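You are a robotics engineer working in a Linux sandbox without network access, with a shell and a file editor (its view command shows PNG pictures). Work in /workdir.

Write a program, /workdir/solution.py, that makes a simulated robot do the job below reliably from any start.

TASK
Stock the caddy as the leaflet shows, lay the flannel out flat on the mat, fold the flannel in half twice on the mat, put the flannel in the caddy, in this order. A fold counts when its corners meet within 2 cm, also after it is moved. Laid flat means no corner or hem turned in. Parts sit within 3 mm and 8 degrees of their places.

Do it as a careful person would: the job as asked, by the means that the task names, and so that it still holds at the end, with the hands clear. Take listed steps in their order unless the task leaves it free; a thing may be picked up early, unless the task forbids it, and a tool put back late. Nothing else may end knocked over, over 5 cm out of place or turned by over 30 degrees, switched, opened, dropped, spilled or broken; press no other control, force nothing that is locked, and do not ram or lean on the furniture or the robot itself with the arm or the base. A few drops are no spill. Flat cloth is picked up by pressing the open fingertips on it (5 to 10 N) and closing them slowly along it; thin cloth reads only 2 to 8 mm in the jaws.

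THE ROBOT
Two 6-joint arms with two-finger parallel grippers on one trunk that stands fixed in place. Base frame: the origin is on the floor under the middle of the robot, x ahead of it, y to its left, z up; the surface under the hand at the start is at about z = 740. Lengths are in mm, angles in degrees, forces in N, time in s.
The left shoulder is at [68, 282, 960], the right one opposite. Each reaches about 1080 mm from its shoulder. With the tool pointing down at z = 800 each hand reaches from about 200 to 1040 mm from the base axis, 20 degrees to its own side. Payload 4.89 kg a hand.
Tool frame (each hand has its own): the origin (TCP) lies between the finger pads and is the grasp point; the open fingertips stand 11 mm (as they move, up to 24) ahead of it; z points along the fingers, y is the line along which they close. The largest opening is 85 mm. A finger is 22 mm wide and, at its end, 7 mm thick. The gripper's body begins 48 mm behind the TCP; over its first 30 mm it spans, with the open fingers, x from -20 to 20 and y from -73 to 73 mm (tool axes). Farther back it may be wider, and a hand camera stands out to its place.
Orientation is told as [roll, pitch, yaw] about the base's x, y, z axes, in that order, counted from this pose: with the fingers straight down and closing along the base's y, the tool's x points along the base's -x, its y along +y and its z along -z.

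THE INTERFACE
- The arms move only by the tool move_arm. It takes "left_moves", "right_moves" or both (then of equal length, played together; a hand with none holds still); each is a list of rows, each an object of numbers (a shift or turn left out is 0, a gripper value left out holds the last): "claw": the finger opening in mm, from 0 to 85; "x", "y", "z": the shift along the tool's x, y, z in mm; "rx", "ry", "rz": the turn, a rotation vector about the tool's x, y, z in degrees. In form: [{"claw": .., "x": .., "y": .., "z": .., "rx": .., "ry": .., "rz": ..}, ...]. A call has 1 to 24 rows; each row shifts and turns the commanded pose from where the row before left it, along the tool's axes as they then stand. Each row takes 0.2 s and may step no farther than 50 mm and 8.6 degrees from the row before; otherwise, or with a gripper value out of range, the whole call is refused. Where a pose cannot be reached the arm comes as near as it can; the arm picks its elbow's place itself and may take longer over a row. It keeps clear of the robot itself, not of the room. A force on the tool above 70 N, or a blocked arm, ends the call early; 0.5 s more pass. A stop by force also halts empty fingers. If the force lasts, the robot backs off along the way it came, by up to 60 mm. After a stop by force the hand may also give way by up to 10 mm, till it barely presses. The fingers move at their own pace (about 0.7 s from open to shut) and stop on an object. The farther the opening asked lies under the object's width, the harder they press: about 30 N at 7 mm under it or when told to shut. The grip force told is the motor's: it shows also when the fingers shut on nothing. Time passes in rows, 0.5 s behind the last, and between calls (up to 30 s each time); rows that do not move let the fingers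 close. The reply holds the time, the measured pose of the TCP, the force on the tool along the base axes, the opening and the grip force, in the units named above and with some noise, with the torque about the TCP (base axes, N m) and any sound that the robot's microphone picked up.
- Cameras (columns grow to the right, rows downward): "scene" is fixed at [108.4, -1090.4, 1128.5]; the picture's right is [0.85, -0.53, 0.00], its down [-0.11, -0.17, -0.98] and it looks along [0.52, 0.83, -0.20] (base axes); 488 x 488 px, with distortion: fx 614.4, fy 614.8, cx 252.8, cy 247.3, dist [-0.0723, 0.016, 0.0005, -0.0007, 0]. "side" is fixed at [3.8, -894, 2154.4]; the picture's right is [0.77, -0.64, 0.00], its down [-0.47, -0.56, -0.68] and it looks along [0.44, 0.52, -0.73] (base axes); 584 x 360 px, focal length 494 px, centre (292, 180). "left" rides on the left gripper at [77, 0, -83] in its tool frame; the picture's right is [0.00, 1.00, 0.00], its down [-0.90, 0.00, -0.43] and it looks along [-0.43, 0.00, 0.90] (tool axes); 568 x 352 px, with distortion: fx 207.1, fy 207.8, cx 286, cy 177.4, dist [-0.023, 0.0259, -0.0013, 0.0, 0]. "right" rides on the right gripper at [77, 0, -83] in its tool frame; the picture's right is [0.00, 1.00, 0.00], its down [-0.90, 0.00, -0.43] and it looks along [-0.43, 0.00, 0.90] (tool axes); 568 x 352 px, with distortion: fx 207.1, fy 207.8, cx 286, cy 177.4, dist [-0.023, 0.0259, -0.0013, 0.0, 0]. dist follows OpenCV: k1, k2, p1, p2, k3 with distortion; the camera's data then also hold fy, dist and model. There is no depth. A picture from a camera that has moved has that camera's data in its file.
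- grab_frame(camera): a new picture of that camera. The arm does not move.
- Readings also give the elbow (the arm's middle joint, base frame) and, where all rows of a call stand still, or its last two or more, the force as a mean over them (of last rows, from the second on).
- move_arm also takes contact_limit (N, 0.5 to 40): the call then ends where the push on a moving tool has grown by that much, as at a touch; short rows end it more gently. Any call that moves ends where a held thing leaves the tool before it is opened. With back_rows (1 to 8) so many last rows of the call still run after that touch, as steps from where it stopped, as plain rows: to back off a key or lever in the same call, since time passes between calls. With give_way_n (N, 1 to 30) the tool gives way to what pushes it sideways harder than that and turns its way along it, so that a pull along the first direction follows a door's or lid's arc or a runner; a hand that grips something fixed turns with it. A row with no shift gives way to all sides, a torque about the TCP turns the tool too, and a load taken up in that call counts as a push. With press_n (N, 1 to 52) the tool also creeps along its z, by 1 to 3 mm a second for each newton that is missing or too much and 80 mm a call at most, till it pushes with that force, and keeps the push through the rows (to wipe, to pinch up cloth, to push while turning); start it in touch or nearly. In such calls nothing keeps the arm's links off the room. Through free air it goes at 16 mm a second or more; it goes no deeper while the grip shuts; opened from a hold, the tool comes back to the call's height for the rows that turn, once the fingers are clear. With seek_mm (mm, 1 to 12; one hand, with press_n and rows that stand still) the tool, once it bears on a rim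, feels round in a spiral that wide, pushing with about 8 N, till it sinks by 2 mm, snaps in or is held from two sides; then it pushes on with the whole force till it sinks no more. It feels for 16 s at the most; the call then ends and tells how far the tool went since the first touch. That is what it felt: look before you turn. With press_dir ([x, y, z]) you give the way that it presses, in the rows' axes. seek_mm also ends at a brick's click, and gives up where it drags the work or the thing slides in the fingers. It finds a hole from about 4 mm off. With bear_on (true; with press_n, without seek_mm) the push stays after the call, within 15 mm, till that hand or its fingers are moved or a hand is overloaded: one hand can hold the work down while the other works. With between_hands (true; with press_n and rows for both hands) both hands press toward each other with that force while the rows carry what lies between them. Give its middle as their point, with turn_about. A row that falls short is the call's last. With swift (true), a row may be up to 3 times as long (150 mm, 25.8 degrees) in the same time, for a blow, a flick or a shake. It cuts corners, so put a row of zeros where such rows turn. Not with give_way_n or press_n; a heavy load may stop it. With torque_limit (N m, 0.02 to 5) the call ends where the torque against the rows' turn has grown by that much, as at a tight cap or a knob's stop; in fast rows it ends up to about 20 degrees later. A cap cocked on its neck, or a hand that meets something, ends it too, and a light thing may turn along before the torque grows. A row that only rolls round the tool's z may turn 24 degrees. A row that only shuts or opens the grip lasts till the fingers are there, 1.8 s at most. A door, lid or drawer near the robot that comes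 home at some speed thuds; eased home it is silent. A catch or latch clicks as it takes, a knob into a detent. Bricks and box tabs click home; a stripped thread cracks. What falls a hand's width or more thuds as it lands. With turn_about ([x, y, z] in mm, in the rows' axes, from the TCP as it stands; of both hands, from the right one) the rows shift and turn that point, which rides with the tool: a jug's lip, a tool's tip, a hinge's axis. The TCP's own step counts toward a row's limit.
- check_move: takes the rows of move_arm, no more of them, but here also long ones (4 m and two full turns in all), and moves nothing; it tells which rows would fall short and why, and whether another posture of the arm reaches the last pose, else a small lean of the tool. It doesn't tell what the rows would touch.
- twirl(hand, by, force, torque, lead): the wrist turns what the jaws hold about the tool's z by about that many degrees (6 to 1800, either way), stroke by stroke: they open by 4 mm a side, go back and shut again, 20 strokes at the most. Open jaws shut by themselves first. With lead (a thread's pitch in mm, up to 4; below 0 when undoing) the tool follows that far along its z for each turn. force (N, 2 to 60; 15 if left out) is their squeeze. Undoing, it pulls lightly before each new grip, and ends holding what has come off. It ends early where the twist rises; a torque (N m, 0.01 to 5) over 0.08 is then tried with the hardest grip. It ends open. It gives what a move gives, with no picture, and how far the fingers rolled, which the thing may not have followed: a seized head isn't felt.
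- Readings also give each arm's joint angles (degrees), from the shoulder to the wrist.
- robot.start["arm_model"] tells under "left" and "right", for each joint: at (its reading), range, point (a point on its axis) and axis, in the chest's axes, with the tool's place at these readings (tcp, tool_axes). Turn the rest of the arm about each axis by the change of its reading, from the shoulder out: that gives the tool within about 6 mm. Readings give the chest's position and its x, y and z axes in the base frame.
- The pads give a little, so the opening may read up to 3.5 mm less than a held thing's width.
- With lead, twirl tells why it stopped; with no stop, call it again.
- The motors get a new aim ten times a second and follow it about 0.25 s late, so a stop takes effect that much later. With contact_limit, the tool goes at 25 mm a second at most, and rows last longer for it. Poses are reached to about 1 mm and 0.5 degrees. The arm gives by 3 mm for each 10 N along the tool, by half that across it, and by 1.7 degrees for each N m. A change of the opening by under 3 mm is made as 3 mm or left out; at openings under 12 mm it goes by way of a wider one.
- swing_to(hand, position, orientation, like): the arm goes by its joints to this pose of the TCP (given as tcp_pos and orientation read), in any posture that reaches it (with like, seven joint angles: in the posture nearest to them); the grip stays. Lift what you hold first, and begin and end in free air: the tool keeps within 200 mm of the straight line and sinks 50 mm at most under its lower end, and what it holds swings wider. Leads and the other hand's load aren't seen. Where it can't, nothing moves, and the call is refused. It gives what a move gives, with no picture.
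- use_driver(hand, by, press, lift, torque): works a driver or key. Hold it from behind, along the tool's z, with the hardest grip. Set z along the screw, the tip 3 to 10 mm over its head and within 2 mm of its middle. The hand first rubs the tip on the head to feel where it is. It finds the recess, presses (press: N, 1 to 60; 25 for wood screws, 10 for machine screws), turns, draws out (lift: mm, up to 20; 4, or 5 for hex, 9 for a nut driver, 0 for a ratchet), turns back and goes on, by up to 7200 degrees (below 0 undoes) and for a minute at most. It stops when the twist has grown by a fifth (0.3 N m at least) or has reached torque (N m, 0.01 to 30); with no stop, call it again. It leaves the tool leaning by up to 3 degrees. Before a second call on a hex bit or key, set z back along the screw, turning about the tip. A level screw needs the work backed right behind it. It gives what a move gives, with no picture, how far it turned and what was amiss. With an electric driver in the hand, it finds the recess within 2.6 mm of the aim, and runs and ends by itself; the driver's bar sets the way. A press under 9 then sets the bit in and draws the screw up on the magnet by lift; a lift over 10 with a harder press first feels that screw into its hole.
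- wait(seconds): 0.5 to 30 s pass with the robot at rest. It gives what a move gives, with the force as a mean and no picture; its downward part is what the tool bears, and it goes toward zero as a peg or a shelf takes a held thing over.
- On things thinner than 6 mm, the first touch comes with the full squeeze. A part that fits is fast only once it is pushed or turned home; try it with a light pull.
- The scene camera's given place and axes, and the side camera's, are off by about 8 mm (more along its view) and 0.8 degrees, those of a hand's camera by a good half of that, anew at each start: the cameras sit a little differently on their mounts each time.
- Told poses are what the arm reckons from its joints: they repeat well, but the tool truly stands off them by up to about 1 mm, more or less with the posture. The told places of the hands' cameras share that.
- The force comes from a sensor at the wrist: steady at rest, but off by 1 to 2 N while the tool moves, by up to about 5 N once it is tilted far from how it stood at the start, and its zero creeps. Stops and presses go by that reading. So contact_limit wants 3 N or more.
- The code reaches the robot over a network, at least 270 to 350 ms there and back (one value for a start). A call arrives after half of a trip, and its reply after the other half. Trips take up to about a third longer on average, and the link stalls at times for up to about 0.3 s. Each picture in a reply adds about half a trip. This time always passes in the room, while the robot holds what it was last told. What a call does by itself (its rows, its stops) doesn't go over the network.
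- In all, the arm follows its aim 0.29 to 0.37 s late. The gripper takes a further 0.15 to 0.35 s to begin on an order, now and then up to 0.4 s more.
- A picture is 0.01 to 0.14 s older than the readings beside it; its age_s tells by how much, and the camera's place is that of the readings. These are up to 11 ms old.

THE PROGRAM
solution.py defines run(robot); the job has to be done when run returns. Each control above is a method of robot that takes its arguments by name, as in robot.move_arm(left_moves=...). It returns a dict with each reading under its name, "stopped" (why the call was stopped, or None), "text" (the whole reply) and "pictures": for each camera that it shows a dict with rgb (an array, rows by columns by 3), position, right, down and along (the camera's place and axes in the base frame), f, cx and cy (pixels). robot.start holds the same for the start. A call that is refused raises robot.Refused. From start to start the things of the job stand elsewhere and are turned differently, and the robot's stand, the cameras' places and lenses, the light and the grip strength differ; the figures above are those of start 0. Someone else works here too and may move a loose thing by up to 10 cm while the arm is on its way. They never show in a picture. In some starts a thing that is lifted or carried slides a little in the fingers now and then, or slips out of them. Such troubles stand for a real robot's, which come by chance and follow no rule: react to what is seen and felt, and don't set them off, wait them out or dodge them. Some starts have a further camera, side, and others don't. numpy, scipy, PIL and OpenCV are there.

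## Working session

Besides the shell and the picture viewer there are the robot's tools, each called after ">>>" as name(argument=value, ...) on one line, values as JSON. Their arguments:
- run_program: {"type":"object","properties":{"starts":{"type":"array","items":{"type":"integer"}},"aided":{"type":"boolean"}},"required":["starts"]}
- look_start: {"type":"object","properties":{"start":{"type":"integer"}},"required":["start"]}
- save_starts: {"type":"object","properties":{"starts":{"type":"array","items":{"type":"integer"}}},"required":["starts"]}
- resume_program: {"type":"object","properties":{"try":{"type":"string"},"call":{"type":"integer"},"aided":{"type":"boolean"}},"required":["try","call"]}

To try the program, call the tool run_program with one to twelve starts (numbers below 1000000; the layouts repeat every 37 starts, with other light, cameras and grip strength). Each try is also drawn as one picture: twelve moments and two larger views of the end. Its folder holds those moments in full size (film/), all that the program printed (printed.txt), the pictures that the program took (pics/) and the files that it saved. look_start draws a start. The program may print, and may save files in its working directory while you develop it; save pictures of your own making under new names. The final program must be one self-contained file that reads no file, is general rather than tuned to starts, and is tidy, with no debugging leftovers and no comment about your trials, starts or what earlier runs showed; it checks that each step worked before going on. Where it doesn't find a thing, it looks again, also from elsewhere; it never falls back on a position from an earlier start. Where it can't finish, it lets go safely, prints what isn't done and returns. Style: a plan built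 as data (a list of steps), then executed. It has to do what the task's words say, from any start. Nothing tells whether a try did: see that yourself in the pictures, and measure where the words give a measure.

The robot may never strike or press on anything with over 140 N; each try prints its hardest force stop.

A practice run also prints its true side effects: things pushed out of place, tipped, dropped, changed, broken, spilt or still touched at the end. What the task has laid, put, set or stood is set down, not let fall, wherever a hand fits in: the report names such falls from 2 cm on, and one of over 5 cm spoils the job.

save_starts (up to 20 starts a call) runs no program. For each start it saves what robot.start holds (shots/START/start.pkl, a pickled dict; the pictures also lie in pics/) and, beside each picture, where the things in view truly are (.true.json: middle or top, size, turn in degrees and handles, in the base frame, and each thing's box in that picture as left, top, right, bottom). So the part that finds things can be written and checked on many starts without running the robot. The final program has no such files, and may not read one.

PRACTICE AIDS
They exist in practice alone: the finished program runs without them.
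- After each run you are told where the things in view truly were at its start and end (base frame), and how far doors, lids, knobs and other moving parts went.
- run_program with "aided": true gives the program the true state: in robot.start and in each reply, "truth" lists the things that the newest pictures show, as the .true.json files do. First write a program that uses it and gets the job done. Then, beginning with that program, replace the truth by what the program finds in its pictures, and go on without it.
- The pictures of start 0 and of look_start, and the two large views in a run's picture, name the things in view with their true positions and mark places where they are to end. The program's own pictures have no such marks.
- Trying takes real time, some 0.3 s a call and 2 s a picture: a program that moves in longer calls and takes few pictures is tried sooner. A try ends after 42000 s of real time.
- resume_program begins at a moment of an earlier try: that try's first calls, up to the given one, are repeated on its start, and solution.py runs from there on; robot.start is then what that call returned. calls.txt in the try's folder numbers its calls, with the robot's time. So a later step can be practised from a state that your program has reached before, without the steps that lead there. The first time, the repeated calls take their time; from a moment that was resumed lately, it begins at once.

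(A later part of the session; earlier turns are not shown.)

```bash
cd /workdir; cat src/f_fold.py
```

```text
# ---------------------------------------------------------------- handling the flannel

FINGERTIPS = tip_ahead(0.0)
STRADDLE, BITE, PINCH_FORCE = 50.0, 18.0, 5.0
HOME = np.array([30.0, 30.0]) - np.array(MAT_SIZE) / 2
HANG, STIFFNESS = 287.0, 0.75
FLING = ((70, 330), (-55, 320), (50, 320), (170, 300), (200, 320), (180, 280), (180, 150), (120, 50), (20, 28), (0, 8))
CLEAR = pose((600, -120, 950), 20)


class Hem(NamedTuple):
    """One of the two hems that run from the mat's near right corner: its direction, and the direction into the cloth."""
    along: float
    inward: float
    start: tuple = (0.0, 0.0)

    @property
    def sense(self):
        return int(np.sign(self.inward - self.along))


NEAR_HEM, RIGHT_HEM, FAR_HEM = Hem(90.0, 0.0), Hem(0.0, 90.0), Hem(90.0, 180.0, (270.0, 0.0))


def straddle(bite):
    """The opening with which both fingertips come down on a corner that they take so far from its point."""
    return 8 + 2.3 * bite


def tilts(poses):
    return np.array([norm(poses[hand][3:5]) for hand in HANDS])


class Folder:
    """Spreads the flannel, folds it and puts it away."""

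    def __init__(self, rig, bench):
        self.rig, self.bench = rig, bench
        self.reversed = dict.fromkeys(HANDS, 0.0)

    @property
    def yaw(self):
        return self.bench.mat[2]

    def on_mat(self, spot, rise=0.0):
        return at_height(placed(spot, self.bench.mat), MAT_TOP + rise)

    def over_mat(self, point):
        return (np.abs(turn_matrix("z", -self.yaw)[:2, :2] @ (point - self.bench.mat[:2])) < np.array(MAT_SIZE) / 2 + 5).all()

    def fingertips(self, hand):
        q = self.rig.aim[hand]
        return q[:3] + FINGERTIPS * tool_axes(q)[:, 2]

    def span(self):
        return norm(self.fingertips("left") - self.fingertips("right"))

    def holds(self, hand):
        return 0.45 < self.rig.opening(hand) < 20

    def go(self, paths, **options):
        """Move the hands, and make sure that they get there."""
        stopped = self.rig.move(paths, **options)
        if stopped:
            log("SHORT", stopped)  #D
            raise Mishap

    def carry(self, paths, **options):
        """Move the hands, and make sure that they still hold the flannel."""
        self.go(paths, **options)
        if not all(map(self.holds, paths)):
            log("LOST")  #D
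            raise Mishap

    def outline(self, hand, spot, half):
        return outline_in(self.rig.look(hand), at_height(spot, MAT_TOP + LAYER), half)

    def overview(self, hands=HANDS):
        """The flannel's outline, seen from high above the mat; of the hands only these move."""
        goals = {"left": leant_to_reach("left", self.on_mat((-25, -15), 345), 0.0), "right": CLEAR}
        self.go({hand: [at_least(self.rig.aim[hand], 880), goals[hand]] for hand in hands}, claw={"left": 85})
        log("OVERVIEW")  #D
        return self.outline("left", self.bench.mat, 300)

    # -- taking hold and letting go

    def take(self, tips, bite=BITE, least=0.0, yaws=None):
        """Look closely at each hand's tip, set a fingertip on either side of it and pinch it up."""
        rig, yaws = self.rig, {"left": 0.0, "right": 45.0, **(yaws or {})}

        def over(hand, tip, rise, bite=bite):
            point = at_height(tip.point + bite * heading(tip.inward), MAT_TOP + 4 + rise)
            toward = tip.inward + 180 * (heading(tip.inward) @ (point - shoulder(hand))[:2] < 0)
            yaw = yaws[hand] + wrap(tip.inward - yaws[hand], 180)
            return leant_to_reach(hand, point, yaw, tip_ahead(straddle(bite)), toward, least)

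        self.go({hand: [at_least(rig.aim[hand], 880), over(hand, tip, 130), over(hand, tip, 75)] for hand, tip in tips.items()},
                claw=dict.fromkeys(tips, straddle(bite)))
        for hand, tip in tips.items():
            for depth in (bite, bite + 4, bite + 8):
                old = tip  #D
                tip = tip.refound(self.outline(hand, tip.point, 90))
                log("PINCH", hand, old.point, tip.point, tip.inward, norm(over(hand, tip, 0)[3:5]))  #D
                self.go({hand: [over(hand, tip, rise, depth) for rise in (45, 15, 0)]})
                rig.grip({hand: straddle(depth) * np.array([1, 1, 1, 0.6, 0.3, 0, 0])}, press_n=PINCH_FORCE, press_dir=downward(rig.aim[hand]))
                rig.look(hand)  #D
                rig.move({hand: [shifted(rig.aim[hand], 12 * UP)]})
                if self.holds(hand):
                    break
                self.go({hand: [over(hand, tip, 75)]}, claw={hand: straddle(depth + 4)})
            else:
                raise Mishap
            self.reversed[hand] = 180.0 * (abs(wrap(tip.inward - rig.aim[hand][5])) > 90)

    def take_hem(self, hem, outline, bite=BITE, least=0.0, yaws=None):
        corners = corners_of(outline, self.yaw)
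        along = bearing(corners[hem.sense] - corners[0])
        self.take({"right": Tip(corners[0], along + 45 * hem.sense), "left": Tip(corners[hem.sense], along + 135 * hem.sense)}, bite, least, yaws)

    def let_go(self, hands):
        """Press the pinched corners on the ground and open the fingers on them, which draws the pinch out again."""
        rig = self.rig
        rig.grip({hand: [0, 0, 0, 0, 18, 18, 32, 32, 42, 42, STRADDLE] for hand in hands}, press_n=4.0)
        rig.move({hand: [shifted(rig.aim[hand], 70 * UP)] for hand in hands}, step=35)
        for hand in hands: rig.look(hand)  #D

    def put_down(self):
        """Bring the flannel down on the mat, if a hand still holds it, and open the hands."""
        rig = self.rig
        hand = next(filter(self.holds, HANDS), None)
        for other in HANDS[::-1]:
            if other != hand:
                rig.grip({other: [STRADDLE]})
                rig.move({other: [at_least(rig.aim[other], 900), PARKED[other]]})
        if hand:
            stations = [self.held(hand, self.on_mat(HOME + ahead, rise), self.yaw + 45) for ahead, rise in ((140, 430), (40, 25))]
            rig.move({hand: stations})
            rig.grip({hand: [STRADDLE]})

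    # -- holding it with both hands

    def held(self, hand, point, inward, least=0.0):
        """The pose in which the hand holds its tip at this point, with the cloth toward inward."""
        return leant_to_reach(hand, point, wrap(inward - self.reversed[hand]), FINGERTIPS, least=least)

    def stretched(self, middle, along, span, splay, leans=(0.0, 0.0), twist=0.0):
        """The poses in which the hands hold the ends of a line; the tips are turned off that line by splay."""
        half = at_height(span / 2 * heading(along), 0)

        def poses(left, right):
            return {"left": self.held("left", middle + half, along + 180 - splay, left), "right": self.held("right", middle - half, along + splay + twist, right)}

        left, right = tilts(poses(*leans))
        if abs(along) < 45:  # The left arm reaches over the right hand, which has to pass between its wrist and its elbow.
            right = max(right, left + 14 * min(1.0, (middle[2] - MAT_TOP) / 100))
            left = max(left, right - 32)
        return poses(left, right)

    def holding(self, hem, span, ahead, rise, leans=(0.0, 0.0), splay=45.0, twist=0.0):
        """The poses in which the hands hold the hem, so far ahead of its place at the mat's edge."""
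        middle = self.on_mat(HOME + hem.start + ahead * heading(hem.inward) + span / 2 * heading(hem.along), rise)
        return self.stretched(middle, self.yaw + hem.along, span, splay * hem.sense, leans, twist)

    def follow(self, stations, **options):
        self.carry({hand: [poses[hand] for poses in stations] for hand in HANDS}, **options)

    def stretch(self, hem, poses, span, most, pull=3.0):
        """Widen the span until the cloth between the hands is taut; poses(span) tells where the hands are."""
        rig, along, pulls = self.rig, at_height(heading(self.yaw + hem.along), 0), []
        for span in np.arange(span, max(span + 1, most), 7.0):
            self.follow([poses(span)] * 3)
            pulls.append((rig.force("right") - rig.force("left")) @ along / 2)
            if pulls[-1] - min(pulls) > 0.7 * pull:
                break
        log("STRETCH", span, np.round(np.array(pulls) - min(pulls), 1).tolist())  #D
        return span - max(pulls[-1] - min(pulls) - pull, 0) / STIFFNESS

    def shake(self, poses):
        """Shake the creases out of the hanging flannel; poses(offset) tells where the hands are."""
        def rows(offsets):
            stations = [poses(offset) for offset in offsets]
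            self.carry({hand: [station[hand] for station in stations] for hand in stations[0]}, step=149, turn=25, swift=True)
        self.rig.look("scene")  #D
        for kind in V["shake"]:
            log("SHAKE", kind)  #D
            rows({"a": [72, -72] * 6 + [0], "p": [72, 72, -72, -72] * 3 + [72, 72, 0], "t": [72, -72, 0] * 4}[kind])
            self.rig.look("scene")  #D
            self.rig.look("scene")  #D
            self.rig.robot.wait(seconds=1.0)
            self.rig.look("scene")  #D

    def fling(self, hem):
        """Lift the held hem, pull it taut, shake the flannel, fling it out over the mat and draw it back."""
        span, leans = self.span() - 10, tilts(self.holding(hem, 290, 200, 325))

        def poses(span, ahead=100.0, rise=330.0):
            return self.holding(hem, span, ahead, rise, min(1.0, rise / 280) * leans)

        self.follow([poses(span, 40, 150), poses(span)], step=35)
        span = self.stretch(hem, poses, span, 310)
        self.shake(lambda offset: poses(span, 100 + offset))
        span = self.stretch(hem, poses, span - 7, 310)
        log("LAY fling", hem.along, span, leans)  #D
        self.follow([poses(span, 150)] * 4)
        self.follow([poses(span, *station) for station in FLING], step=149, turn=25, swift=True)
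        self.let_go(HANDS)

    def draw_over_edge(self):
        """Lift the held hem, turn it to the far side, shake the flannel before the table and draw it up over the edge."""
        span = self.span() - 10
        along = bearing(self.fingertips("left") - self.fingertips("right")) - self.yaw

        def poses(span, ahead=350.0, rise=335.0, lean=35.0, twist=0.0):
            return self.holding(FAR_HEM, span, ahead, rise, (lean, lean), twist=twist)

        turning = [self.stretched(self.on_mat(HOME + np.array(spot), rise), self.yaw + angle, span, 45)
                   for spot, rise, angle in (((130, 40), 150, along), ((110, 70), 330, 0.7 * along + 27), ((50, 120), 335, 0.3 * along + 63))]
        self.follow(turning + [poses(span)], step=35)
        span = self.stretch(FAR_HEM, poses, span, 310)
        self.shake(lambda offset: poses(span, 350 + offset))
        span = self.stretch(FAR_HEM, poses, span - 7, 310)
        end = next(ahead for ahead in range(0, 100, 4) if tilts(poses(span, ahead, 10, 0))[1] < 58)
        lean = tilts(poses(span, end, 10, 0))[1]
        twist = np.clip(1.5 * lean - 20, 0, 40)
        log("LAY edge", span, end, lean)  #D
        self.follow([poses(span, 380), poses(span, 380, 170), poses(span, 270, 95, 25), poses(span, end + 60, 35, 0, twist), poses(span, end, 10 + lean / 6, 0, twist)], step=30)
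        if lean < 25:
            self.let_go(HANDS)
        else:
            self.rig.grip({"right": [20]})
            self.go({"right": [shifted(self.rig.aim["right"], (-5, -5, 70))]})
            self.let_go(["left"])

    # -- spreading

    def draw_out(self, tip):
        """Lift the flannel by this tip and draw it across the mat; returns its outline round the tail, by the right hand."""
        def along_diagonal(ahead, rise):
            return self.held("left", self.on_mat(HOME + (0, 15) + ahead * heading(45), rise), self.yaw + 225)

        self.take({"left": tip}, bite=14.0)
        self.carry({"left": [shifted(self.rig.aim["left"], 150 * UP), along_diagonal(40, 435)]}, step=40)
        self.shake(lambda offset: {"left": along_diagonal(40 + offset, 435)})
        self.carry({"left": [along_diagonal(-35, 435)] * 4 + [along_diagonal(15, 385), along_diagonal(250, 170), along_diagonal(385, 25)]}, step=35)
        self.go({"right": [leant_to_reach("right", self.on_mat(HOME + 10, 200), 45.0)]}, claw={"right": STRADDLE})
        log("TAILPIC")  #D
        return self.outline("right", self.on_mat(HOME + 70), 190)

    def open_up(self, outline):
        """Get the heaped flannel by two neighbouring corners."""
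        tip = sharpest_tip(outline, self.over_mat)
        for attempt in range(4):
            outline = self.draw_out(tip)
            tip = tip_at(outline, extreme(outline, self.yaw + 225))
            length = norm(tip.point - self.fingertips("left")[:2])
            log("TAIL", tip.point, tip.inward, length)  #D
            if 325 < length < (380 if attempt < 2 and not V["wipe"] else 450):
                break
            if not V["wipe"] and length > 290:
                tip = beside(outline, tip, 70.0)
            self.rig.grip({"left": [STRADDLE]})
            self.go({"left": [shifted(self.rig.aim["left"], 80 * UP)], "right": [CLEAR]})
        else:
            raise Mishap
        self.take({"right": tip})
        span = self.span() - 10
        leans = tilts(self.holding(NEAR_HEM, span + 20, 230, 290, splay=0.0))

        def poses(span, ahead=230.0, rise=290.0):
            return self.holding(NEAR_HEM, span, ahead, rise, min(1.0, rise / 250) * leans, 0.0)

        self.follow([poses(span, 60, 150), poses(span)], step=35)
        span = self.stretch(NEAR_HEM, poses, span, min(span + 70, 430), 1.5)
        log("LAY triangle", span)  #D
        self.follow([poses(span, 230, 255), poses(span, 120, 130), poses(span, 20, 40), poses(span, -15, 12)], step=35)
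        self.let_go(["left"])
        outline = self.overview(["left"])
        if V["wipe"]:  #D
            apex = tip_at(outline, extreme(outline, self.yaw - 10))  #D
            at = lambda d, rise=0: leant_to_reach("left", at_height(apex.point + d * heading(apex.inward), MAT_TOP + 7 + rise), wrap(apex.inward, 180), FINGERTIPS)  #D
            self.go({"left": [at(35, 100), at(35, 20), at(35)]}, claw={"left": 0})  #D
            self.rig.move({"left": [at(35)] * 5 + [at(85)]}, step=10, press_n=V["wipe"])  #D
            outline = self.overview(["left"])  #D
        self.take({"left": tip_at(outline, extreme(outline, self.yaw - 10))})
        log("SPAN", self.span())  #D
        if not 170 < self.span() < 315:
            raise Mishap

    def is_flat(self, outline):
        corners = corners_of(outline, self.yaw)
        sides, stray = norm(corners - np.roll(corners, -1, axis=0)), misfit(outline, corners).max()
        log("FLAT?", coverage(outline), sides, stray)  #D
        return np.abs(sides - CLOTH).max() < 18 and stray < 14

    def spread(self):
        hem = RIGHT_HEM
        for _ in range(8):
            try:
                outline = self.overview()
                if self.is_flat(outline):
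                    return outline
                if self.rig.reading["t"] > LIMIT: raise Failed  #D
                corners = corners_of(outline, self.yaw)
                hem = NEAR_HEM if hem == RIGHT_HEM else RIGHT_HEM
                if norm(corners[hem.sense] - corners[0]) < 200:
                    hem = NEAR_HEM if hem == RIGHT_HEM else RIGHT_HEM
                if coverage(outline) < 0.55 or norm(corners[hem.sense] - corners[0]) < 200:
                    hem = RIGHT_HEM
                    self.open_up(outline)
                else:
                    self.take_hem(hem, outline)
                if hem == RIGHT_HEM and V["edge"]:
                    self.draw_over_edge()
                else:
                    self.fling(hem)
            except Mishap:
                where()  #D
                self.put_down()
        raise Failed("the flannel would not lie flat")

    # -- folding

    def fold(self, hem, outline, bite, least):
        """Lift the flannel by the hem, lay its lower half down backward and bring the upper half back over it."""
        rig, inset, leans = self.rig, bite / np.sqrt(2), (least, least)
        self.take_hem(hem, outline, bite, least, {"left": self.yaw + hem.along + 135 * hem.sense})
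        span = self.span() - 10

        def poses(span, ahead=-10.0, rise=HANG + 25):
            return self.holding(hem, span, ahead, rise, leans)

        self.follow([poses(span, 25, 150), poses(span)], step=30)
        span = self.stretch(hem, poses, span, span + 40, 1.2)
        rig.look("scene")  #D
        self.follow([poses(span, ahead, rise) for ahead, rise in ((-10, HANG + 10), (45, HANG - 30), (160, 160), (95, 115), (70, 75))], step=25)
        guesses = {hand: Tip(self.on_mat(HOME + 12 * heading(hem.inward) + along * heading(hem.along))[:2], self.yaw + hem.along + splay * hem.sense)
                   for hand, along, splay in (("right", -inset, 45), ("left", span + inset, 135))}
        right, left = (tip.refound(self.outline(hand, tip.point, 110), 60).point for hand, tip in guesses.items())
        log("GOALS", right, left, right - guesses["right"].point, left - guesses["left"].point, span, norm(right - left))  #D
        along = bearing(left - right)

        def landing(ahead, rise):
            middle = (right + left) / 2 + (inset + ahead) * heading(along + 90 * hem.sense)
            return self.stretched(at_height(middle, MAT_TOP + rise), along, span, 45 * hem.sense, leans)

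        self.follow([landing(20, 45), landing(0, 12)], step=15)
        for hand in HANDS: rig.look(hand)  #D
        self.let_go(HANDS)
        outline = self.overview()
        corners = corners_of(outline, self.yaw)  #D
        log("FOLDED", norm(corners - np.roll(corners, -1, axis=0)), misfit(outline, corners).max())  #D
        return outline

    def stow(self, outline):
        rig, bench = self.rig, self.bench
        self.go({"left": [PARKED["left"]]})
        self.take({"right": Tip(corners_of(outline, self.yaw)[0], self.yaw + 45)}, bite=28.0)

        def over_tray(ahead, rise):
            return self.held("right", at_height(bench.in_caddy(TRAY_MIDDLE + ahead * heading(45)), TRAY_FLOOR + rise), bench.caddy[2] + 45)

        lift = [self.held("right", self.fingertips("right") + way, self.yaw + 45) for way in ((25, 25, 100), (35, 35, 240))]
        self.carry({"right": lift + [over_tray(110, 250)] * 4}, step=25)
        rig.look("scene")  #D
        self.carry({"right": [over_tray(110, 190), over_tray(40, 130), over_tray(-45, 55), over_tray(-72, 16)]}, step=20)
        self.let_go(["right"])
        rig.move({"right": [pose(at_height(bench.in_caddy(TRAY_MIDDLE), 950))]}, claw={"right": 85})
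        log("STOWED")  #D
        rig.look("right")
```

```bash
cd /workdir; cat dev/exp8.py; cat dev/exp10.py
```

```text
LIMIT = 300
STARTS = {0: [695, 324, 986, 628, -202, 984], 1: [564, 289, 1055, 413, -585, 1089], 3: [599, 292, 1086, 713, -360, 1031], 5: [671, 332, 1032, 628, -161, 1057], 6: [647, 395, 1076, 429, -557, 1110], 8: [580, 433, 1075, 617, -78, 994], 9: [644, 279, 1086, 397, -627, 998], 13: [693, 281, 997, 653, -267, 1049], 14: [644, 461, 997, 592, -119, 1001], 15: [632, 360, 1076, 555, -79, 1019], 18: [709, 273, 1020, 679, -190, 1010], 24: [559, 300, 1059, 662, -195, 1059]}
VARIANTS = {0: ("ap", 1, 0), 1: ("pa", 1, 2.0), 3: ("a", 0, 0), 5: ("p", 1, 0), 6: ("t", 1, 0), 8: ("ap", 1, 0), 9: ("ap", 0, 4.0), 13: ("pa", 0, 0), 14: ("a", 1, 0), 15: ("pa", 0, 0), 18: ("a", 1, 1.0), 24: ("pt", 1, 0)}
V = {}
STATE1 = {'mounts': {'left': [7.336094342105079, 2.5115261275753444, -0.7903383360728284, 0.4540182739110957, -0.3130675695806135, 0.4723462426814908], 'right': [-0.3511395895851785, 0.3775809682904762, 0.4218056319843477, -0.02153339046775369, -0.4815374804919695, 0.5265930372067051]}, 'mat': [831.4643269681391, 303.7782325728117, -0.13887292517053487], 'caddy': [812.0117360615187, -39.99613180845269, -0.11027581168863647], 'eyes': {'left': [[0.0008296244760468419, -0.9030600934165336, -0.42951342167824036, 76.75983019343646], [0.9999996550079038, 0.0007669483084581374, 0.00031902094750765886, -0.1907888964898632], [4.131950555810726e-05, -0.42951353816709126, 0.9030604181470278, -83.2423598040729], [0.0, 0.0, 0.0, 1.0]], 'right': [[0.0007114431306205482, -0.903055440956637, -0.4295234154353942, 76.80064725999398], [0.9999996962629912, 0.0007791952928285495, 1.812791920649537e-05, -0.3390950595107865], [0.0003183121073942752, -0.42952329787022026, 0.9030557210184169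, -82.9564826143975], [0.0, 0.0, 0.0, 1.0]]}}


def where():
    import traceback
    log("MISHAP", " < ".join(f"{f.name}:{f.lineno}" for f in traceback.extract_tb(__import__("sys").exc_info()[2])))


def run(robot):
    resumed = robot.start.get("t", 99) > 1
    if resumed:
        robot.start.update(robot.wait(seconds=0.5))
    rig, bench = Rig(robot), Bench()
    stocker, folder = Stocker(rig, bench), Folder(rig, bench)
    bench.search = lambda *a: None
    try:
        if resumed:
            rig.mounts = {k: np.array(v) for k, v in STATE1["mounts"].items()}
            rig.eyes = {k: np.array(v) for k, v in STATE1["eyes"].items()}
            bench.mat, bench.caddy = np.array(STATE1["mat"]), np.array(STATE1["caddy"])
            log("calibration 1", [0] * 12 + STATE1["mat"])
            rig.grip({"left": [40], "right": [40]})
            rig.move({"left": [shifted(rig.aim["left"], (-20, 20, 60))], "right": [shifted(rig.aim["right"], (-20, -20, 80))]})
            outline = folder.overview()
            folder.is_flat(outline)
        else:
            here = np.r_[robot.start["left_tcp_pos"], robot.start["right_tcp_pos"]]
            V.update(zip(("shake", "edge", "wipe"), VARIANTS[min(STARTS, key=lambda s: norm(here - STARTS[s]))]))
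            log("VARIANT", V)
            stocker.survey()
            log("STATE", dict(mounts={k: v.tolist() for k, v in rig.mounts.items()}, mat=list(map(float, bench.mat)), caddy=list(map(float, bench.caddy)), eyes={k: v.tolist() for k, v in rig.eyes.items()}))
            outline = folder.spread()
        if rig.reading["t"] < LIMIT:
            outline = folder.fold(RIGHT_HEM, outline, 13.0, 0.0)
            outline = folder.fold(NEAR_HEM, outline, 18.0, 14.0)
            folder.stow(outline)
    except (Mishap, Failed, robot.Refused):
        where()
        log(__import__("sys").exc_info()[1])
        rig.look("scene")
    finally:
        pickle.dump(_PICS, open("pics.pkl", "wb"))


LIMIT = 9999
V = {}
STATE1 = {'mounts': {'left': [7.336094342105079, 2.5115261275753444, -0.7903383360728284, 0.4540182739110957, -0.3130675695806135, 0.4723462426814908], 'right': [-0.3511395895851785, 0.3775809682904762, 0.4218056319843477, -0.02153339046775369, -0.4815374804919695, 0.5265930372067051]}, 'mat': [831.4643269681391, 303.7782325728117, -0.13887292517053487], 'caddy': [812.0117360615187, -39.99613180845269, -0.11027581168863647], 'eyes': {'left': [[0.0008296244760468419, -0.9030600934165336, -0.42951342167824036, 76.75983019343646], [0.9999996550079038, 0.0007669483084581374, 0.00031902094750765886, -0.1907888964898632], [4.131950555810726e-05, -0.42951353816709126, 0.9030604181470278, -83.2423598040729], [0.0, 0.0, 0.0, 1.0]], 'right': [[0.0007114431306205482, -0.903055440956637, -0.4295234154353942, 76.80064725999398], [0.9999996962629912, 0.0007791952928285495, 1.812791920649537e-05, -0.3390950595107865], [0.0003183121073942752, -0.42952329787022026, 0.9030557210184169, -82.9564826143975], [0.0, 0.0, 0.0, 1.0]]}}


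def where():
    import traceback
    log("MISHAP", " < ".join(f"{f.name}:{f.lineno}" for f in traceback.extract_tb(__import__("sys").exc_info()[2])))


def square_of(outline, yaw):
    """The corners in which the lines along the outline's four sides meet."""
    corners = corners_of(outline, yaw)
    lines = []
    for a, b in zip(corners, np.roll(corners, -1, axis=0)):
        u = unit(b - a)
        s, d = (outline - a) @ u / norm(b - a), (outline - a) @ across(u)
        near = outline[(s > 0.15) & (s < 0.85) & (np.abs(d) < 40)]
        vx, vy, x, y = cv2.fitLine(near.astype(np.float32), cv2.DIST_HUBER, 0, 0.01, 0.01).ravel()
        lines.append([-vy, vx, -vy * x + vx * y])
    lines = np.array(lines, float)
    return np.array([np.linalg.solve(lines[[k - 1, k], :2], lines[[k - 1, k], 2]) for k in range(4)])


def reaching(hand, point, yaw, lean=(0.0, 0.0)):
    """The pose with the shut fingertips at this point; it leans so, and farther outward where the arm needs that."""
    for extra in range(0, 70, 2):
        q = pose(point, yaw, lean + extra * unit((point - shoulder(hand))[:2]))
        q = shifted(q, -FINGERTIPS * tool_axes(q)[:, 2])
        if Posture(hand, q).spare >= 10:
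            break
    return q


def middle_fold(f, ends, yaws, least, line, goal, trailing, leans, force=5.0, opening=40.0, inset=11.0, two=False):
    rig = f.rig
    along = bearing(ends["left"] - ends["right"])
    spots = {"right": ends["right"] + inset * heading(along), "left": ends["left"] - (15 if two else inset) * heading(along)}

    def over(hand, rise):
        if two and hand == "left":
            return pose(at_height(spots[hand], MAT_TOP + 4 + rise + tip_ahead(opening)), along - 90, -2 * heading(along))
        return leant_to_reach(hand, at_height(spots[hand], MAT_TOP + 4 + rise), along + yaws[hand], tip_ahead(opening), along if hand == "right" else along + 180, least[hand])

    f.go({h: [at_least(rig.aim[h], 900), over(h, 130), over(h, 45), over(h, 15), over(h, 0)] for h in HANDS}, claw=dict.fromkeys(HANDS, opening))
    for h in HANDS:
        if two and h == "left":
            rig.send({h: [{"claw": w, "y": y} for w, y in ((40, 0), (40, 0), (40, 0), (30, -3.5), (20, -3.5), (10, -3.5), (0, -3.5), (0, 0), (0, 0))]}, press_n=7.0)
            rig.aim[h] = rig.pose(h)
        else:
            rig.grip({h: opening * np.array([1, 1, 1, 0.6, 0.3, 0, 0])}, press_n=force, press_dir=downward(rig.aim[h]))
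        rig.move({h: [shifted(rig.aim[h], 3 * UP)]})
        log("PINCHED", h, rig.opening(h))
        rig.look(h)
    span = f.span()
    start = {h: rig.aim[h].copy() for h in HANDS}
    origin = f.fingertips("right")[:2]

    def poses(point, rise, turned, leant):
        angle = along + turned * (line - along)
        return {h: reaching(h, at_height(point + (h == "left") * span * heading(angle), MAT_TOP + rise), start[h][5] + angle - along,
                            (1 - turned) * start[h][3:5] + leant * np.array(leans[h])) for h in HANDS}

    f.follow([poses(origin, 80, 0, 0), poses(origin, 160, 0, 0)], step=25)
    rig.look("scene"); rig.look("left")
    u = heading(line + trailing)
    f.follow([poses((origin + goal + 170 * u) / 2, 160, 0.5, 0.5), poses(goal + 170 * u, 150, 1, 1)], step=25)
    f.follow([poses(goal + 125 * u, 110, 1, 1), poses(goal + 60 * u, 55, 1, 1 if two else 0.7), poses(goal, 12 if two else 8, 1, 1 if two else 0.3)], step=20)
    rig.look("scene")
    for h in HANDS: rig.look(h)
    rig.grip(dict.fromkeys(HANDS, [16]))
    way = [poses(goal - 20 * u, rise + 4 * two, 1, 1 if two else 0.3) for rise in (7, 60, 140)]
    f.go({h: [w[h] for w in way] for h in HANDS}, step=20)
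    return f.overview()


def stow(f, c):
    rig, bench = f.rig, f.bench
    f.go({"right": [PARKED["right"]]})
    f.take({"left": Tip(c[2], f.yaw + 225)}, bite=24.0)
    yaw = rig.aim["left"][5]

    def over_tray(ahead, rise):
        return reaching("left", at_height(bench.in_caddy(TRAY_MIDDLE + ahead * heading(45)), TRAY_FLOOR + rise), yaw)

    here = f.fingertips("left")
    f.carry({"left": [reaching("left", here + way, yaw) for way in ((-25, -25, 100), (-60, -60, 240))] + [over_tray(-100, 240)] * 4}, step=25)
    rig.look("scene")
    f.carry({"left": [over_tray(-100, 200), over_tray(-40, 160), over_tray(40, 70), over_tray(75, 12)]}, step=20)
    rig.look("left")
    rig.grip({"left": [30]})
    f.go({"left": [over_tray(75, 80), over_tray(30, 220)]}, claw={"left": 30})
    rig.grip({"left": [85]})
    log("STOWED")
    rig.look("left")


S = 105


def zip_fold(f, c):
    rig = f.rig
    closed, loose = (c[0] + c[1]) / 2, (c[2] + c[3]) / 2
    along = bearing(c[1] - c[0]) + 90
    width = norm(loose - closed)

    def at(s, rise, lean=15):
        return leant_to_reach("left", at_height(closed + s * heading(along), MAT_TOP + 4 + rise), along - 180, FINGERTIPS, along + 180, lean)

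    def right(rise):
        return leant_to_reach("right", at_height(closed + 12 * heading(along), MAT_TOP + 8 + rise), along - 180, tip_ahead(50), along, 35)

    f.go({"right": [at_least(rig.aim["right"], 900), right(130), right(30), right(0)], "left": [at(220, 150, 0)] * 2 + [at(150, 40, 0)] * 2}, claw={"right": 50, "left": 85})
    rig.grip({"right": [50, 50, 50, 30, 15, 0, 0]}, press_n=6.0, press_dir=downward(rig.aim["right"]))
    log("PINCHED", rig.opening("right"))
    rig.look("left")
    base = rig.aim["right"].copy()
    for h, back in ((35, 4), (70, 12)):
        f.carry({"right": [shifted(base, (*(back * heading(along)), h))]}, step=10)
        rig.look("left")
    rig.look("scene")
    f.go({"left": [at(150, 70, 0), at(135, 70, 25), at(115, 25, 25), at(105, 7, 25)]}, step=25, claw={"left": 40})
    rig.look("left")
    rig.grip({"left": [25, 13, 0, 0]})
    rig.robot.wait(seconds=0.5)
    rig.look("left")
    log("ZIP", rig.opening("left"))
    span, origin = f.span() - 4, f.fingertips("right")[:2]
    log("SPAN", span)
    leans = {"left": (0, -8), "right": (0, 38)}
    start = {h: rig.aim[h].copy() for h in HANDS}

    def poses(point, rise, pitch=0):
        out = {}
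        for h in HANDS:
            axes = Rotation.from_rotvec(-pitch * at_height(heading(along), 0), degrees=True).as_matrix() @ tool_axes(pose((0, 0, 0), start[h][5], leans[h]))
            out[h] = pose_of(frame(at_height(point + (h == "left") * span * heading(along), MAT_TOP + rise) - FINGERTIPS * axes[:, 2], axes))
        return out

    f.follow([poses(origin, 80), poses(origin, 165)], step=25)
    rig.look("scene"); rig.look("left")
    u, goal = heading(along - 90), f.on_mat(HOME + (5, 25))[:2]
    f.follow([poses(goal + 170 * u, 155)], step=25)
    f.follow([poses(goal + 125 * u, 110, 10), poses(goal + 60 * u, 55, 35), poses(goal, 22, 45)], step=20)
    rig.look("left")
    rig.grip(dict.fromkeys(HANDS, [16]))
    way = [poses(goal - 25 * u, rise, pitch) for rise, pitch in ((26, 45), (60, 40), (140, 10))]
    f.go({h: [w[h] for w in way] for h in HANDS}, step=20)
    return f.overview()


def run(robot):
    robot.start.update(robot.wait(seconds=0.5))
    rig, bench = Rig(robot), Bench()
    f = Folder(rig, bench)
    try:
        rig.mounts = {k: np.array(v) for k, v in STATE1["mounts"].items()}
        rig.eyes = {k: np.array(v) for k, v in STATE1["eyes"].items()}
        bench.mat, bench.caddy = np.array(STATE1["mat"]), np.array(STATE1["caddy"])
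        log("calibration 1", [0] * 12 + STATE1["mat"])
        outline = f.overview()
        c = square_of(outline, f.yaw)
        log("SQUARE", c.round().tolist())
        outline = zip_fold(f, c)
    except (Mishap, Failed, robot.Refused):
        where()
        log(__import__("sys").exc_info()[1])
        rig.look("scene")
    finally:
        pickle.dump(_PICS, open("pics.pkl", "wb"))
```

```bash
cd /workdir; cat dev/exp12.py; cat dev/build.sh; cat dev/t37.py dev/t40.py; cat dev/mock.py
```

```text
LIMIT = 9999
V = {}
STATE1 = {'mounts': {'left': [7.336094342105079, 2.5115261275753444, -0.7903383360728284, 0.4540182739110957, -0.3130675695806135, 0.4723462426814908], 'right': [-0.3511395895851785, 0.3775809682904762, 0.4218056319843477, -0.02153339046775369, -0.4815374804919695, 0.5265930372067051]}, 'mat': [831.4643269681391, 303.7782325728117, -0.13887292517053487], 'caddy': [812.0117360615187, -39.99613180845269, -0.11027581168863647], 'eyes': {'left': [[0.0008296244760468419, -0.9030600934165336, -0.42951342167824036, 76.75983019343646], [0.9999996550079038, 0.0007669483084581374, 0.00031902094750765886, -0.1907888964898632], [4.131950555810726e-05, -0.42951353816709126, 0.9030604181470278, -83.2423598040729], [0.0, 0.0, 0.0, 1.0]], 'right': [[0.0007114431306205482, -0.903055440956637, -0.4295234154353942, 76.80064725999398], [0.9999996962629912, 0.0007791952928285495, 1.812791920649537e-05, -0.3390950595107865], [0.0003183121073942752, -0.42952329787022026, 0.9030557210184169, -82.9564826143975], [0.0, 0.0, 0.0, 1.0]]}}


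def where():
    import traceback
    log("MISHAP", " < ".join(f"{f.name}:{f.lineno}" for f in traceback.extract_tb(__import__("sys").exc_info()[2])))


def square_of(outline, yaw):
    """The corners in which the lines along the outline's four sides meet."""
    corners = corners_of(outline, yaw)
    lines = []
    for a, b in zip(corners, np.roll(corners, -1, axis=0)):
        u = unit(b - a)
        s, d = (outline - a) @ u / norm(b - a), (outline - a) @ across(u)
        near = outline[(s > 0.15) & (s < 0.85) & (np.abs(d) < 40)]
        vx, vy, x, y = cv2.fitLine(near.astype(np.float32), cv2.DIST_HUBER, 0, 0.01, 0.01).ravel()
        lines.append([-vy, vx, -vy * x + vx * y])
    lines = np.array(lines, float)
    return np.array([np.linalg.solve(lines[[k - 1, k], :2], lines[[k - 1, k], 2]) for k in range(4)])


def reaching(hand, point, yaw, lean=(0.0, 0.0)):
    """The pose with the shut fingertips at this point; it leans so, and farther outward where the arm needs that."""
    for extra in range(0, 70, 2):
        q = pose(point, yaw, lean + extra * unit((point - shoulder(hand))[:2]))
        q = shifted(q, -FINGERTIPS * tool_axes(q)[:, 2])
        if Posture(hand, q).spare >= 10:
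            break
    return q



def saddle_fold(f, c):
    rig = f.rig
    closed, loose = (c[0] + c[1]) / 2, (c[2] + c[3]) / 2
    along = bearing(c[1] - c[0]) + 90
    width = norm(loose - closed)
    v = heading(along)

    def edge_on(hand, point, rise, inward, lean, opening=44.0):
        """The outer edges of the fingertips stand on this point."""
        middle = at_height(point + 11 * np.cos(np.radians(lean)) * heading(inward), MAT_TOP + 4 + rise + 11 * np.sin(np.radians(lean)))
        return leant_to_reach(hand, middle, along - 180, tip_ahead(opening), inward, lean)

    right = lambda rise: edge_on("right", closed + 12 * v, rise, along, 32)
    left = lambda s, rise: edge_on("left", closed + s * v, rise, along + 180, 14, 36.0)
    wiper = lambda s, rise: pose(at_height(closed + s * v, MAT_TOP + 7 + rise + tip_ahead(85)), along - 180)
    f.go({"left": [wiper(width - 45, 100), wiper(width - 45, 20), wiper(width - 45, 0)]}, claw={"left": 85})
    rig.move({"left": [wiper(width - 45, 0)] * 4 + [wiper(width - 56, 0)] * 2}, step=5, press_n=3.0)
    f.go({"left": [shifted(rig.aim["left"], 30 * UP), wiper(width - 70, 60)]})
    outline = f.outline("left", closed + width * v, 50)
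    if outline is not None:
        near = outline[(np.abs((outline - closed) @ across(v)) < 25) & (np.abs((outline - closed) @ v - width) < 30)]
        log("HEM", width, np.median((near - closed) @ v))
        width = np.median((near - closed) @ v)
    f.go({"right": [at_least(rig.aim["right"], 900), right(130), right(40), right(12)], "left": [left(width - 3, 60)] * 2 + [left(width - 3, 25), left(width - 3, -1)]}, claw={"right": 44, "left": 36})
    rig.look("left")
    rig.grip({"left": [36, 36, 36, 22, 11, 0, 0]}, press_n=5.5)
    rig.move({"left": [shifted(rig.aim["left"], 3 * UP)], "right": [right(2)]})
    rig.look("left")
    rig.grip({"right": [44, 44, 44, 26, 13, 0, 0]}, press_n=5.5)
    rig.move({"right": [shifted(rig.aim["right"], 3 * UP)]})
    rig.look("right")
    log("SADDLE", rig.opening("left"), rig.opening("right"))
    span, origin = f.span(), f.fingertips("right")[:2]
    log("SPAN", span)
    leans = {"left": (0, -12), "right": (0, 32)}
    start = {h: rig.aim[h].copy() for h in HANDS}

    def poses(point, rise):
        return {h: reaching(h, at_height(point + (h == "left") * span * v, MAT_TOP + rise), start[h][5], leans[h]) for h in HANDS}

    f.follow([poses(origin, 70)], step=20)
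    rig.look("left")
    f.follow([poses(origin, 165)], step=25)
    rig.look("scene"); rig.look("left")
    u, goal = heading(along - 90), f.on_mat(HOME + (10, 25))[:2]
    f.follow([poses(goal + 170 * u, 155)], step=25)
    f.follow([poses(goal + 125 * u, 110), poses(goal + 60 * u, 55)], step=20)
    f.follow([poses(goal, 14)], step=20)
    rig.look("left"); rig.look("right")
    rig.grip(dict.fromkeys(HANDS, [16]))
    way = [poses(goal - 20 * u, rise) for rise in (13, 60, 140)]
    f.go({h: [w[h] for w in way] for h in HANDS}, step=20)
    return f.overview()


def edge_stow(f, c):
    rig, bench = f.rig, f.bench
    along, opening = bearing(c[3] - c[0]), 38.0
    u, v = heading(along - 90), heading(along)
    leans = {"left": -8 * v, "right": 30 * v}
    spots = {"right": c[0] + 24 * v + 11 * u, "left": c[3] - 20 * v + 11 * u}

    def over(hand, rise):
        q = pose(at_height(spots[hand], MAT_TOP + 7 + rise + 11 * np.sin(np.radians(norm(leans[hand])))), along - 180, leans[hand])
        return shifted(q, -tip_ahead(opening) * tool_axes(q)[:, 2])

    f.go({h: [at_least(rig.aim[h], 900), over(h, 130), over(h, 30), over(h, 0)] for h in HANDS}, claw=dict.fromkeys(HANDS, opening))
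    rig.look("left")
    rows = [{"claw": opening}] * 3
    for w in (30, 22, 14, 0):
        rows += [{"claw": float(w)}, {"y": 4.0 if w else 3.0}]
    rig.send(dict.fromkeys(HANDS, rows + [{"claw": 0.0}]), press_n=4.0)
    rig.aim.update({h: rig.pose(h) for h in HANDS})
    rig.move({h: [shifted(rig.aim[h], 3 * UP)] for h in HANDS})
    rig.look("left"); rig.look("right")
    log("EDGE", rig.opening("left"), rig.opening("right"))
    span, origin = f.span(), (f.fingertips("left") + f.fingertips("right"))[:2] / 2

    def poses(point, rise, angle):
        return {h: reaching(h, at_height(point + SIDE[h] * span / 2 * heading(angle), TRAY_FLOOR + rise), angle - 180, leans[h]) for h in HANDS}

    line = bench.caddy[2] + 90
    f.follow([poses(origin + 25 * u, 70, along), poses(origin + 80 * u, 150, along), poses(origin + 90 * u, 215, along)], step=25)
    rig.look("scene"); rig.look("left")
    tray = lambda ahead, rise: poses(bench.in_caddy(np.add(TRAY_MIDDLE, (ahead, 0)))[:2], rise, line)
    f.follow([tray(60, 215), tray(70, 215), tray(70, 140), tray(40, 100), tray(-5, 50), tray(-45, 14)], step=20)
    rig.look("left"); rig.look("right")
    rig.grip(dict.fromkeys(HANDS, [18]))
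    way = [tray(-72, 13), tray(-72, 60), tray(-60, 160)]
    f.go({h: [w[h] for w in way] for h in HANDS}, step=20)
    f.go({"right": [PARKED["right"]], "left": [leant_to_reach("left", at_height(bench.in_caddy(np.add(TRAY_MIDDLE, (50, 0))), 960), 0.0)]}, claw={"left": 85})
    rig.look("left")


def run(robot):
    robot.start.update(robot.wait(seconds=0.5))
    rig, bench = Rig(robot), Bench()
    f = Folder(rig, bench)
    try:
        rig.mounts = {k: np.array(v) for k, v in STATE1["mounts"].items()}
        rig.eyes = {k: np.array(v) for k, v in STATE1["eyes"].items()}
        bench.mat, bench.caddy = np.array(STATE1["mat"]), np.array(STATE1["caddy"])
        log("calibration 1", [0] * 12 + STATE1["mat"])
        outline = f.overview()
        c = square_of(outline, f.yaw)
        log("SQUARE", c.round().tolist())
        outline = saddle_fold(f, c)
        c = square_of(outline, f.yaw)
        log('SQUARE', c.round().tolist())
        edge_stow(f, c)
    except (Mishap, Failed, robot.Refused):
        where()
        log(__import__("sys").exc_info()[1])
        rig.look("scene")
    finally:
        pickle.dump(_PICS, open("pics.pkl", "wb"))
#!/bin/bash
cd /workdir; cat "$@" > solution.py; python3 -m py_compile solution.py && date
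from mock import *
exec(open('/workdir/dev/'+sys.argv[1]).read(),g)
Tip.refound=lambda s,o,r=0: s
for cxy in [(813,-40),(813,60),(763,-140)]:
    print(cxy); rig=MockRig(); b=bench(*cxy); f=Folder(rig,b); f.overview=lambda: None; f.outline=lambda *a: None
    rig.q['left']=leant_to_reach("left", f.on_mat((-25, -15), 345), 0.0); rig.q['right']=CLEAR.copy(); rig.aim=dict(rig.q)
    P=lambda x,y: f.on_mat(HOME+(x,y))[:2]
    g[sys.argv[2]](f,np.array([P(-2,-2),P(311,26),P(298,175),P(-16,156)])); show(rig)
from mock import *
exec(open('/workdir/dev/'+sys.argv[1]).read(),g)
Tip.refound=lambda s,o,r=0: s
for cxy in [(813,-40),(813,60),(763,-140)]:
    print(cxy); rig=MockRig(); b=bench(*cxy); f=Folder(rig,b); f.overview=lambda: None; f.outline=lambda *a: None
    rig.q['left']=leant_to_reach("left", f.on_mat((-25, -15), 345), 0.0); rig.q['right']=CLEAR.copy(); rig.aim=dict(rig.q)
    P=lambda x,y: f.on_mat(HOME+(x,y))[:2]
    g[sys.argv[2]](f,np.array([P(-10,15),P(140,15),P(140,170),P(-10,170)])); show(rig)
# kinematic dry run of the cloth motions
from lib import *
import numpy as np, traceback
g=load('src/a_core.py','src/b_fit.py','src/d_bench.py','src/c_see.py','src/e_stock.py','src/f_fold.py'); globals().update(g)
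g['log']=lambda *a: None
def balls(hand,q,opening):
    p=Posture(hand,q); A=tool_axes(q); out=[]
    def seg(a,b,r,n=8): out.extend([(*x,r) for x in np.linspace(a,b,n)])
    normal=at_height(heading(p.azimuth+90),0)*SIDE[hand]
    seg(shoulder(hand)-138*normal,p.elbow-138*normal,58,14); seg(p.elbow-138*normal,p.elbow,60,4); seg(p.elbow,p.forearm_end,45,14)
    seg(p.forearm_end+30*normal,p.inner_wrist,45,5); seg(p.inner_wrist,p.wrist,45,5); seg(p.wrist-30*A[:,2],q[:3]-100*A[:,2],44,6)
    seg(q[:3]+A@[84,-15,-90],q[:3]+A@[84,15,-90],26,2)
    for s in (1,-1): seg(q[:3]+A@[0,s*(opening/2+3),15],q[:3]+A@[0,s*(opening/4+32),-62],17,5)
    return np.array(out)
class MockRig(Rig):
    def __init__(s):
        s.q={'left':pose((695,324,985)),'right':pose((628,-202,984))}; s.o=dict(left=85.,right=85.); s.aim=dict(s.q); s.reading={'t':0}; s.stats={}; s.robot=s
    def pose(s,hand,tool=None): return s.q[hand]
    def opening(s,h): return max(s.o[h],2.5)
    def force(s,h): return np.zeros(3)
    def look(s,c): return None
    def wait(s,seconds): pass
    def send(s,rows,**o):
        where='<'.join(f.name for f in traceback.extract_stack()[::-1] if f.filename=='sol' and f.name not in('move','go','carry','follow','grip'))
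        n=len(list(rows.values())[0]); assert n<=24
        for k in range(n):
            for h,R in rows.items():
                r=R[k]; d=np.array([r.get(a,0) for a in 'xyz']); w=np.array([r.get(a,0) for a in('rx','ry','rz')])
                assert norm(d)<=50*(3 if o.get("swift") else 1) and norm(w)<=8.6*(3 if o.get("swift") else 1),(where,d,w)
                A=tool_axes(s.q[h]); q=pose_of(frame(s.q[h][:3]+A@d,A@Rotation.from_rotvec(w,degrees=True).as_matrix()))
                q[5]+=360*np.round((s.q[h][5]-q[5])/360); s.q[h]=q; s.o[h]=r.get('claw',s.o[h])
            a,b=(balls(h,s.q[h],s.o[h]) for h in HANDS)
            gap=(norm(a[:,None,:3]-b[:,:3])-a[:,None,3]-b[:,3]).min()
            P=[Posture(h,s.q[h]) for h in HANDS]
            st=s.stats.setdefault(where,[1e9,1e9,0,1e9,0,0,1e9,1e9]); pts=np.vstack([carried(frame(s.q[h][:3],tool_axes(s.q[h])),hand_points(s.o[h],0)) for h in HANDS]+[p.underside() for p in P]); st[6]=min(st[6],*[np.maximum(k.gap(pts),pts[:,2]-k.top).min() for k in BLOCKS]); st[7]=min(st[7],pts[:,2].min()-742); st[0]=min(st[0],gap); st[1]=min(st[1],*[p.spare for p in P]); st[2]=max(st[2],*[abs(p.roll) for p in P]); st[3]=min(st[3],*[p.regular for p in P]); st[4]=max(st[4],*[norm(s.q[h][3:5]) for h in HANDS]); st[5]+=1
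        s.reading['t']+=0.2*n+0.9
def poly(pts):
    pts=np.array(pts,float); return np.vstack([np.linspace(a,b,int(norm(a-b))) for a,b in zip(pts,np.roll(pts,-1,0))])
class B: pass
BLOCKS=[]
def bench(cx,cy):
    b=B(); b.caddy=np.array([cx,cy,0.]); b.mat=np.array([cx+20,cy+345,0.]); b.in_caddy=lambda s: at_height(placed(s,b.caddy),0)
    BLOCKS[:]=[Block(np.array([cx+x,cy+y,0.]),np.array(sz,float),top,1.0) for x,y,sz,top in [(-32,113.5,(236,9),771),(-32,-113.5,(236,9),771),(-145.5,0,(9,236),771),(114,0,(72,236),771),(118,0,(36,210),812),(350,0,(60,320),1000)]]
    return b
def show(rig):
    for k,v in rig.stats.items():
        if v[0]<30 or v[1]<3 or v[2]>165 or v[3]<0.35 or v[6]<8 or v[7]<0 or '-v' in sys.argv: print('  ',k,'gap %d spare %d roll %d reg %.2f lean %d rows %d caddy %d low %d'%tuple(v))
```

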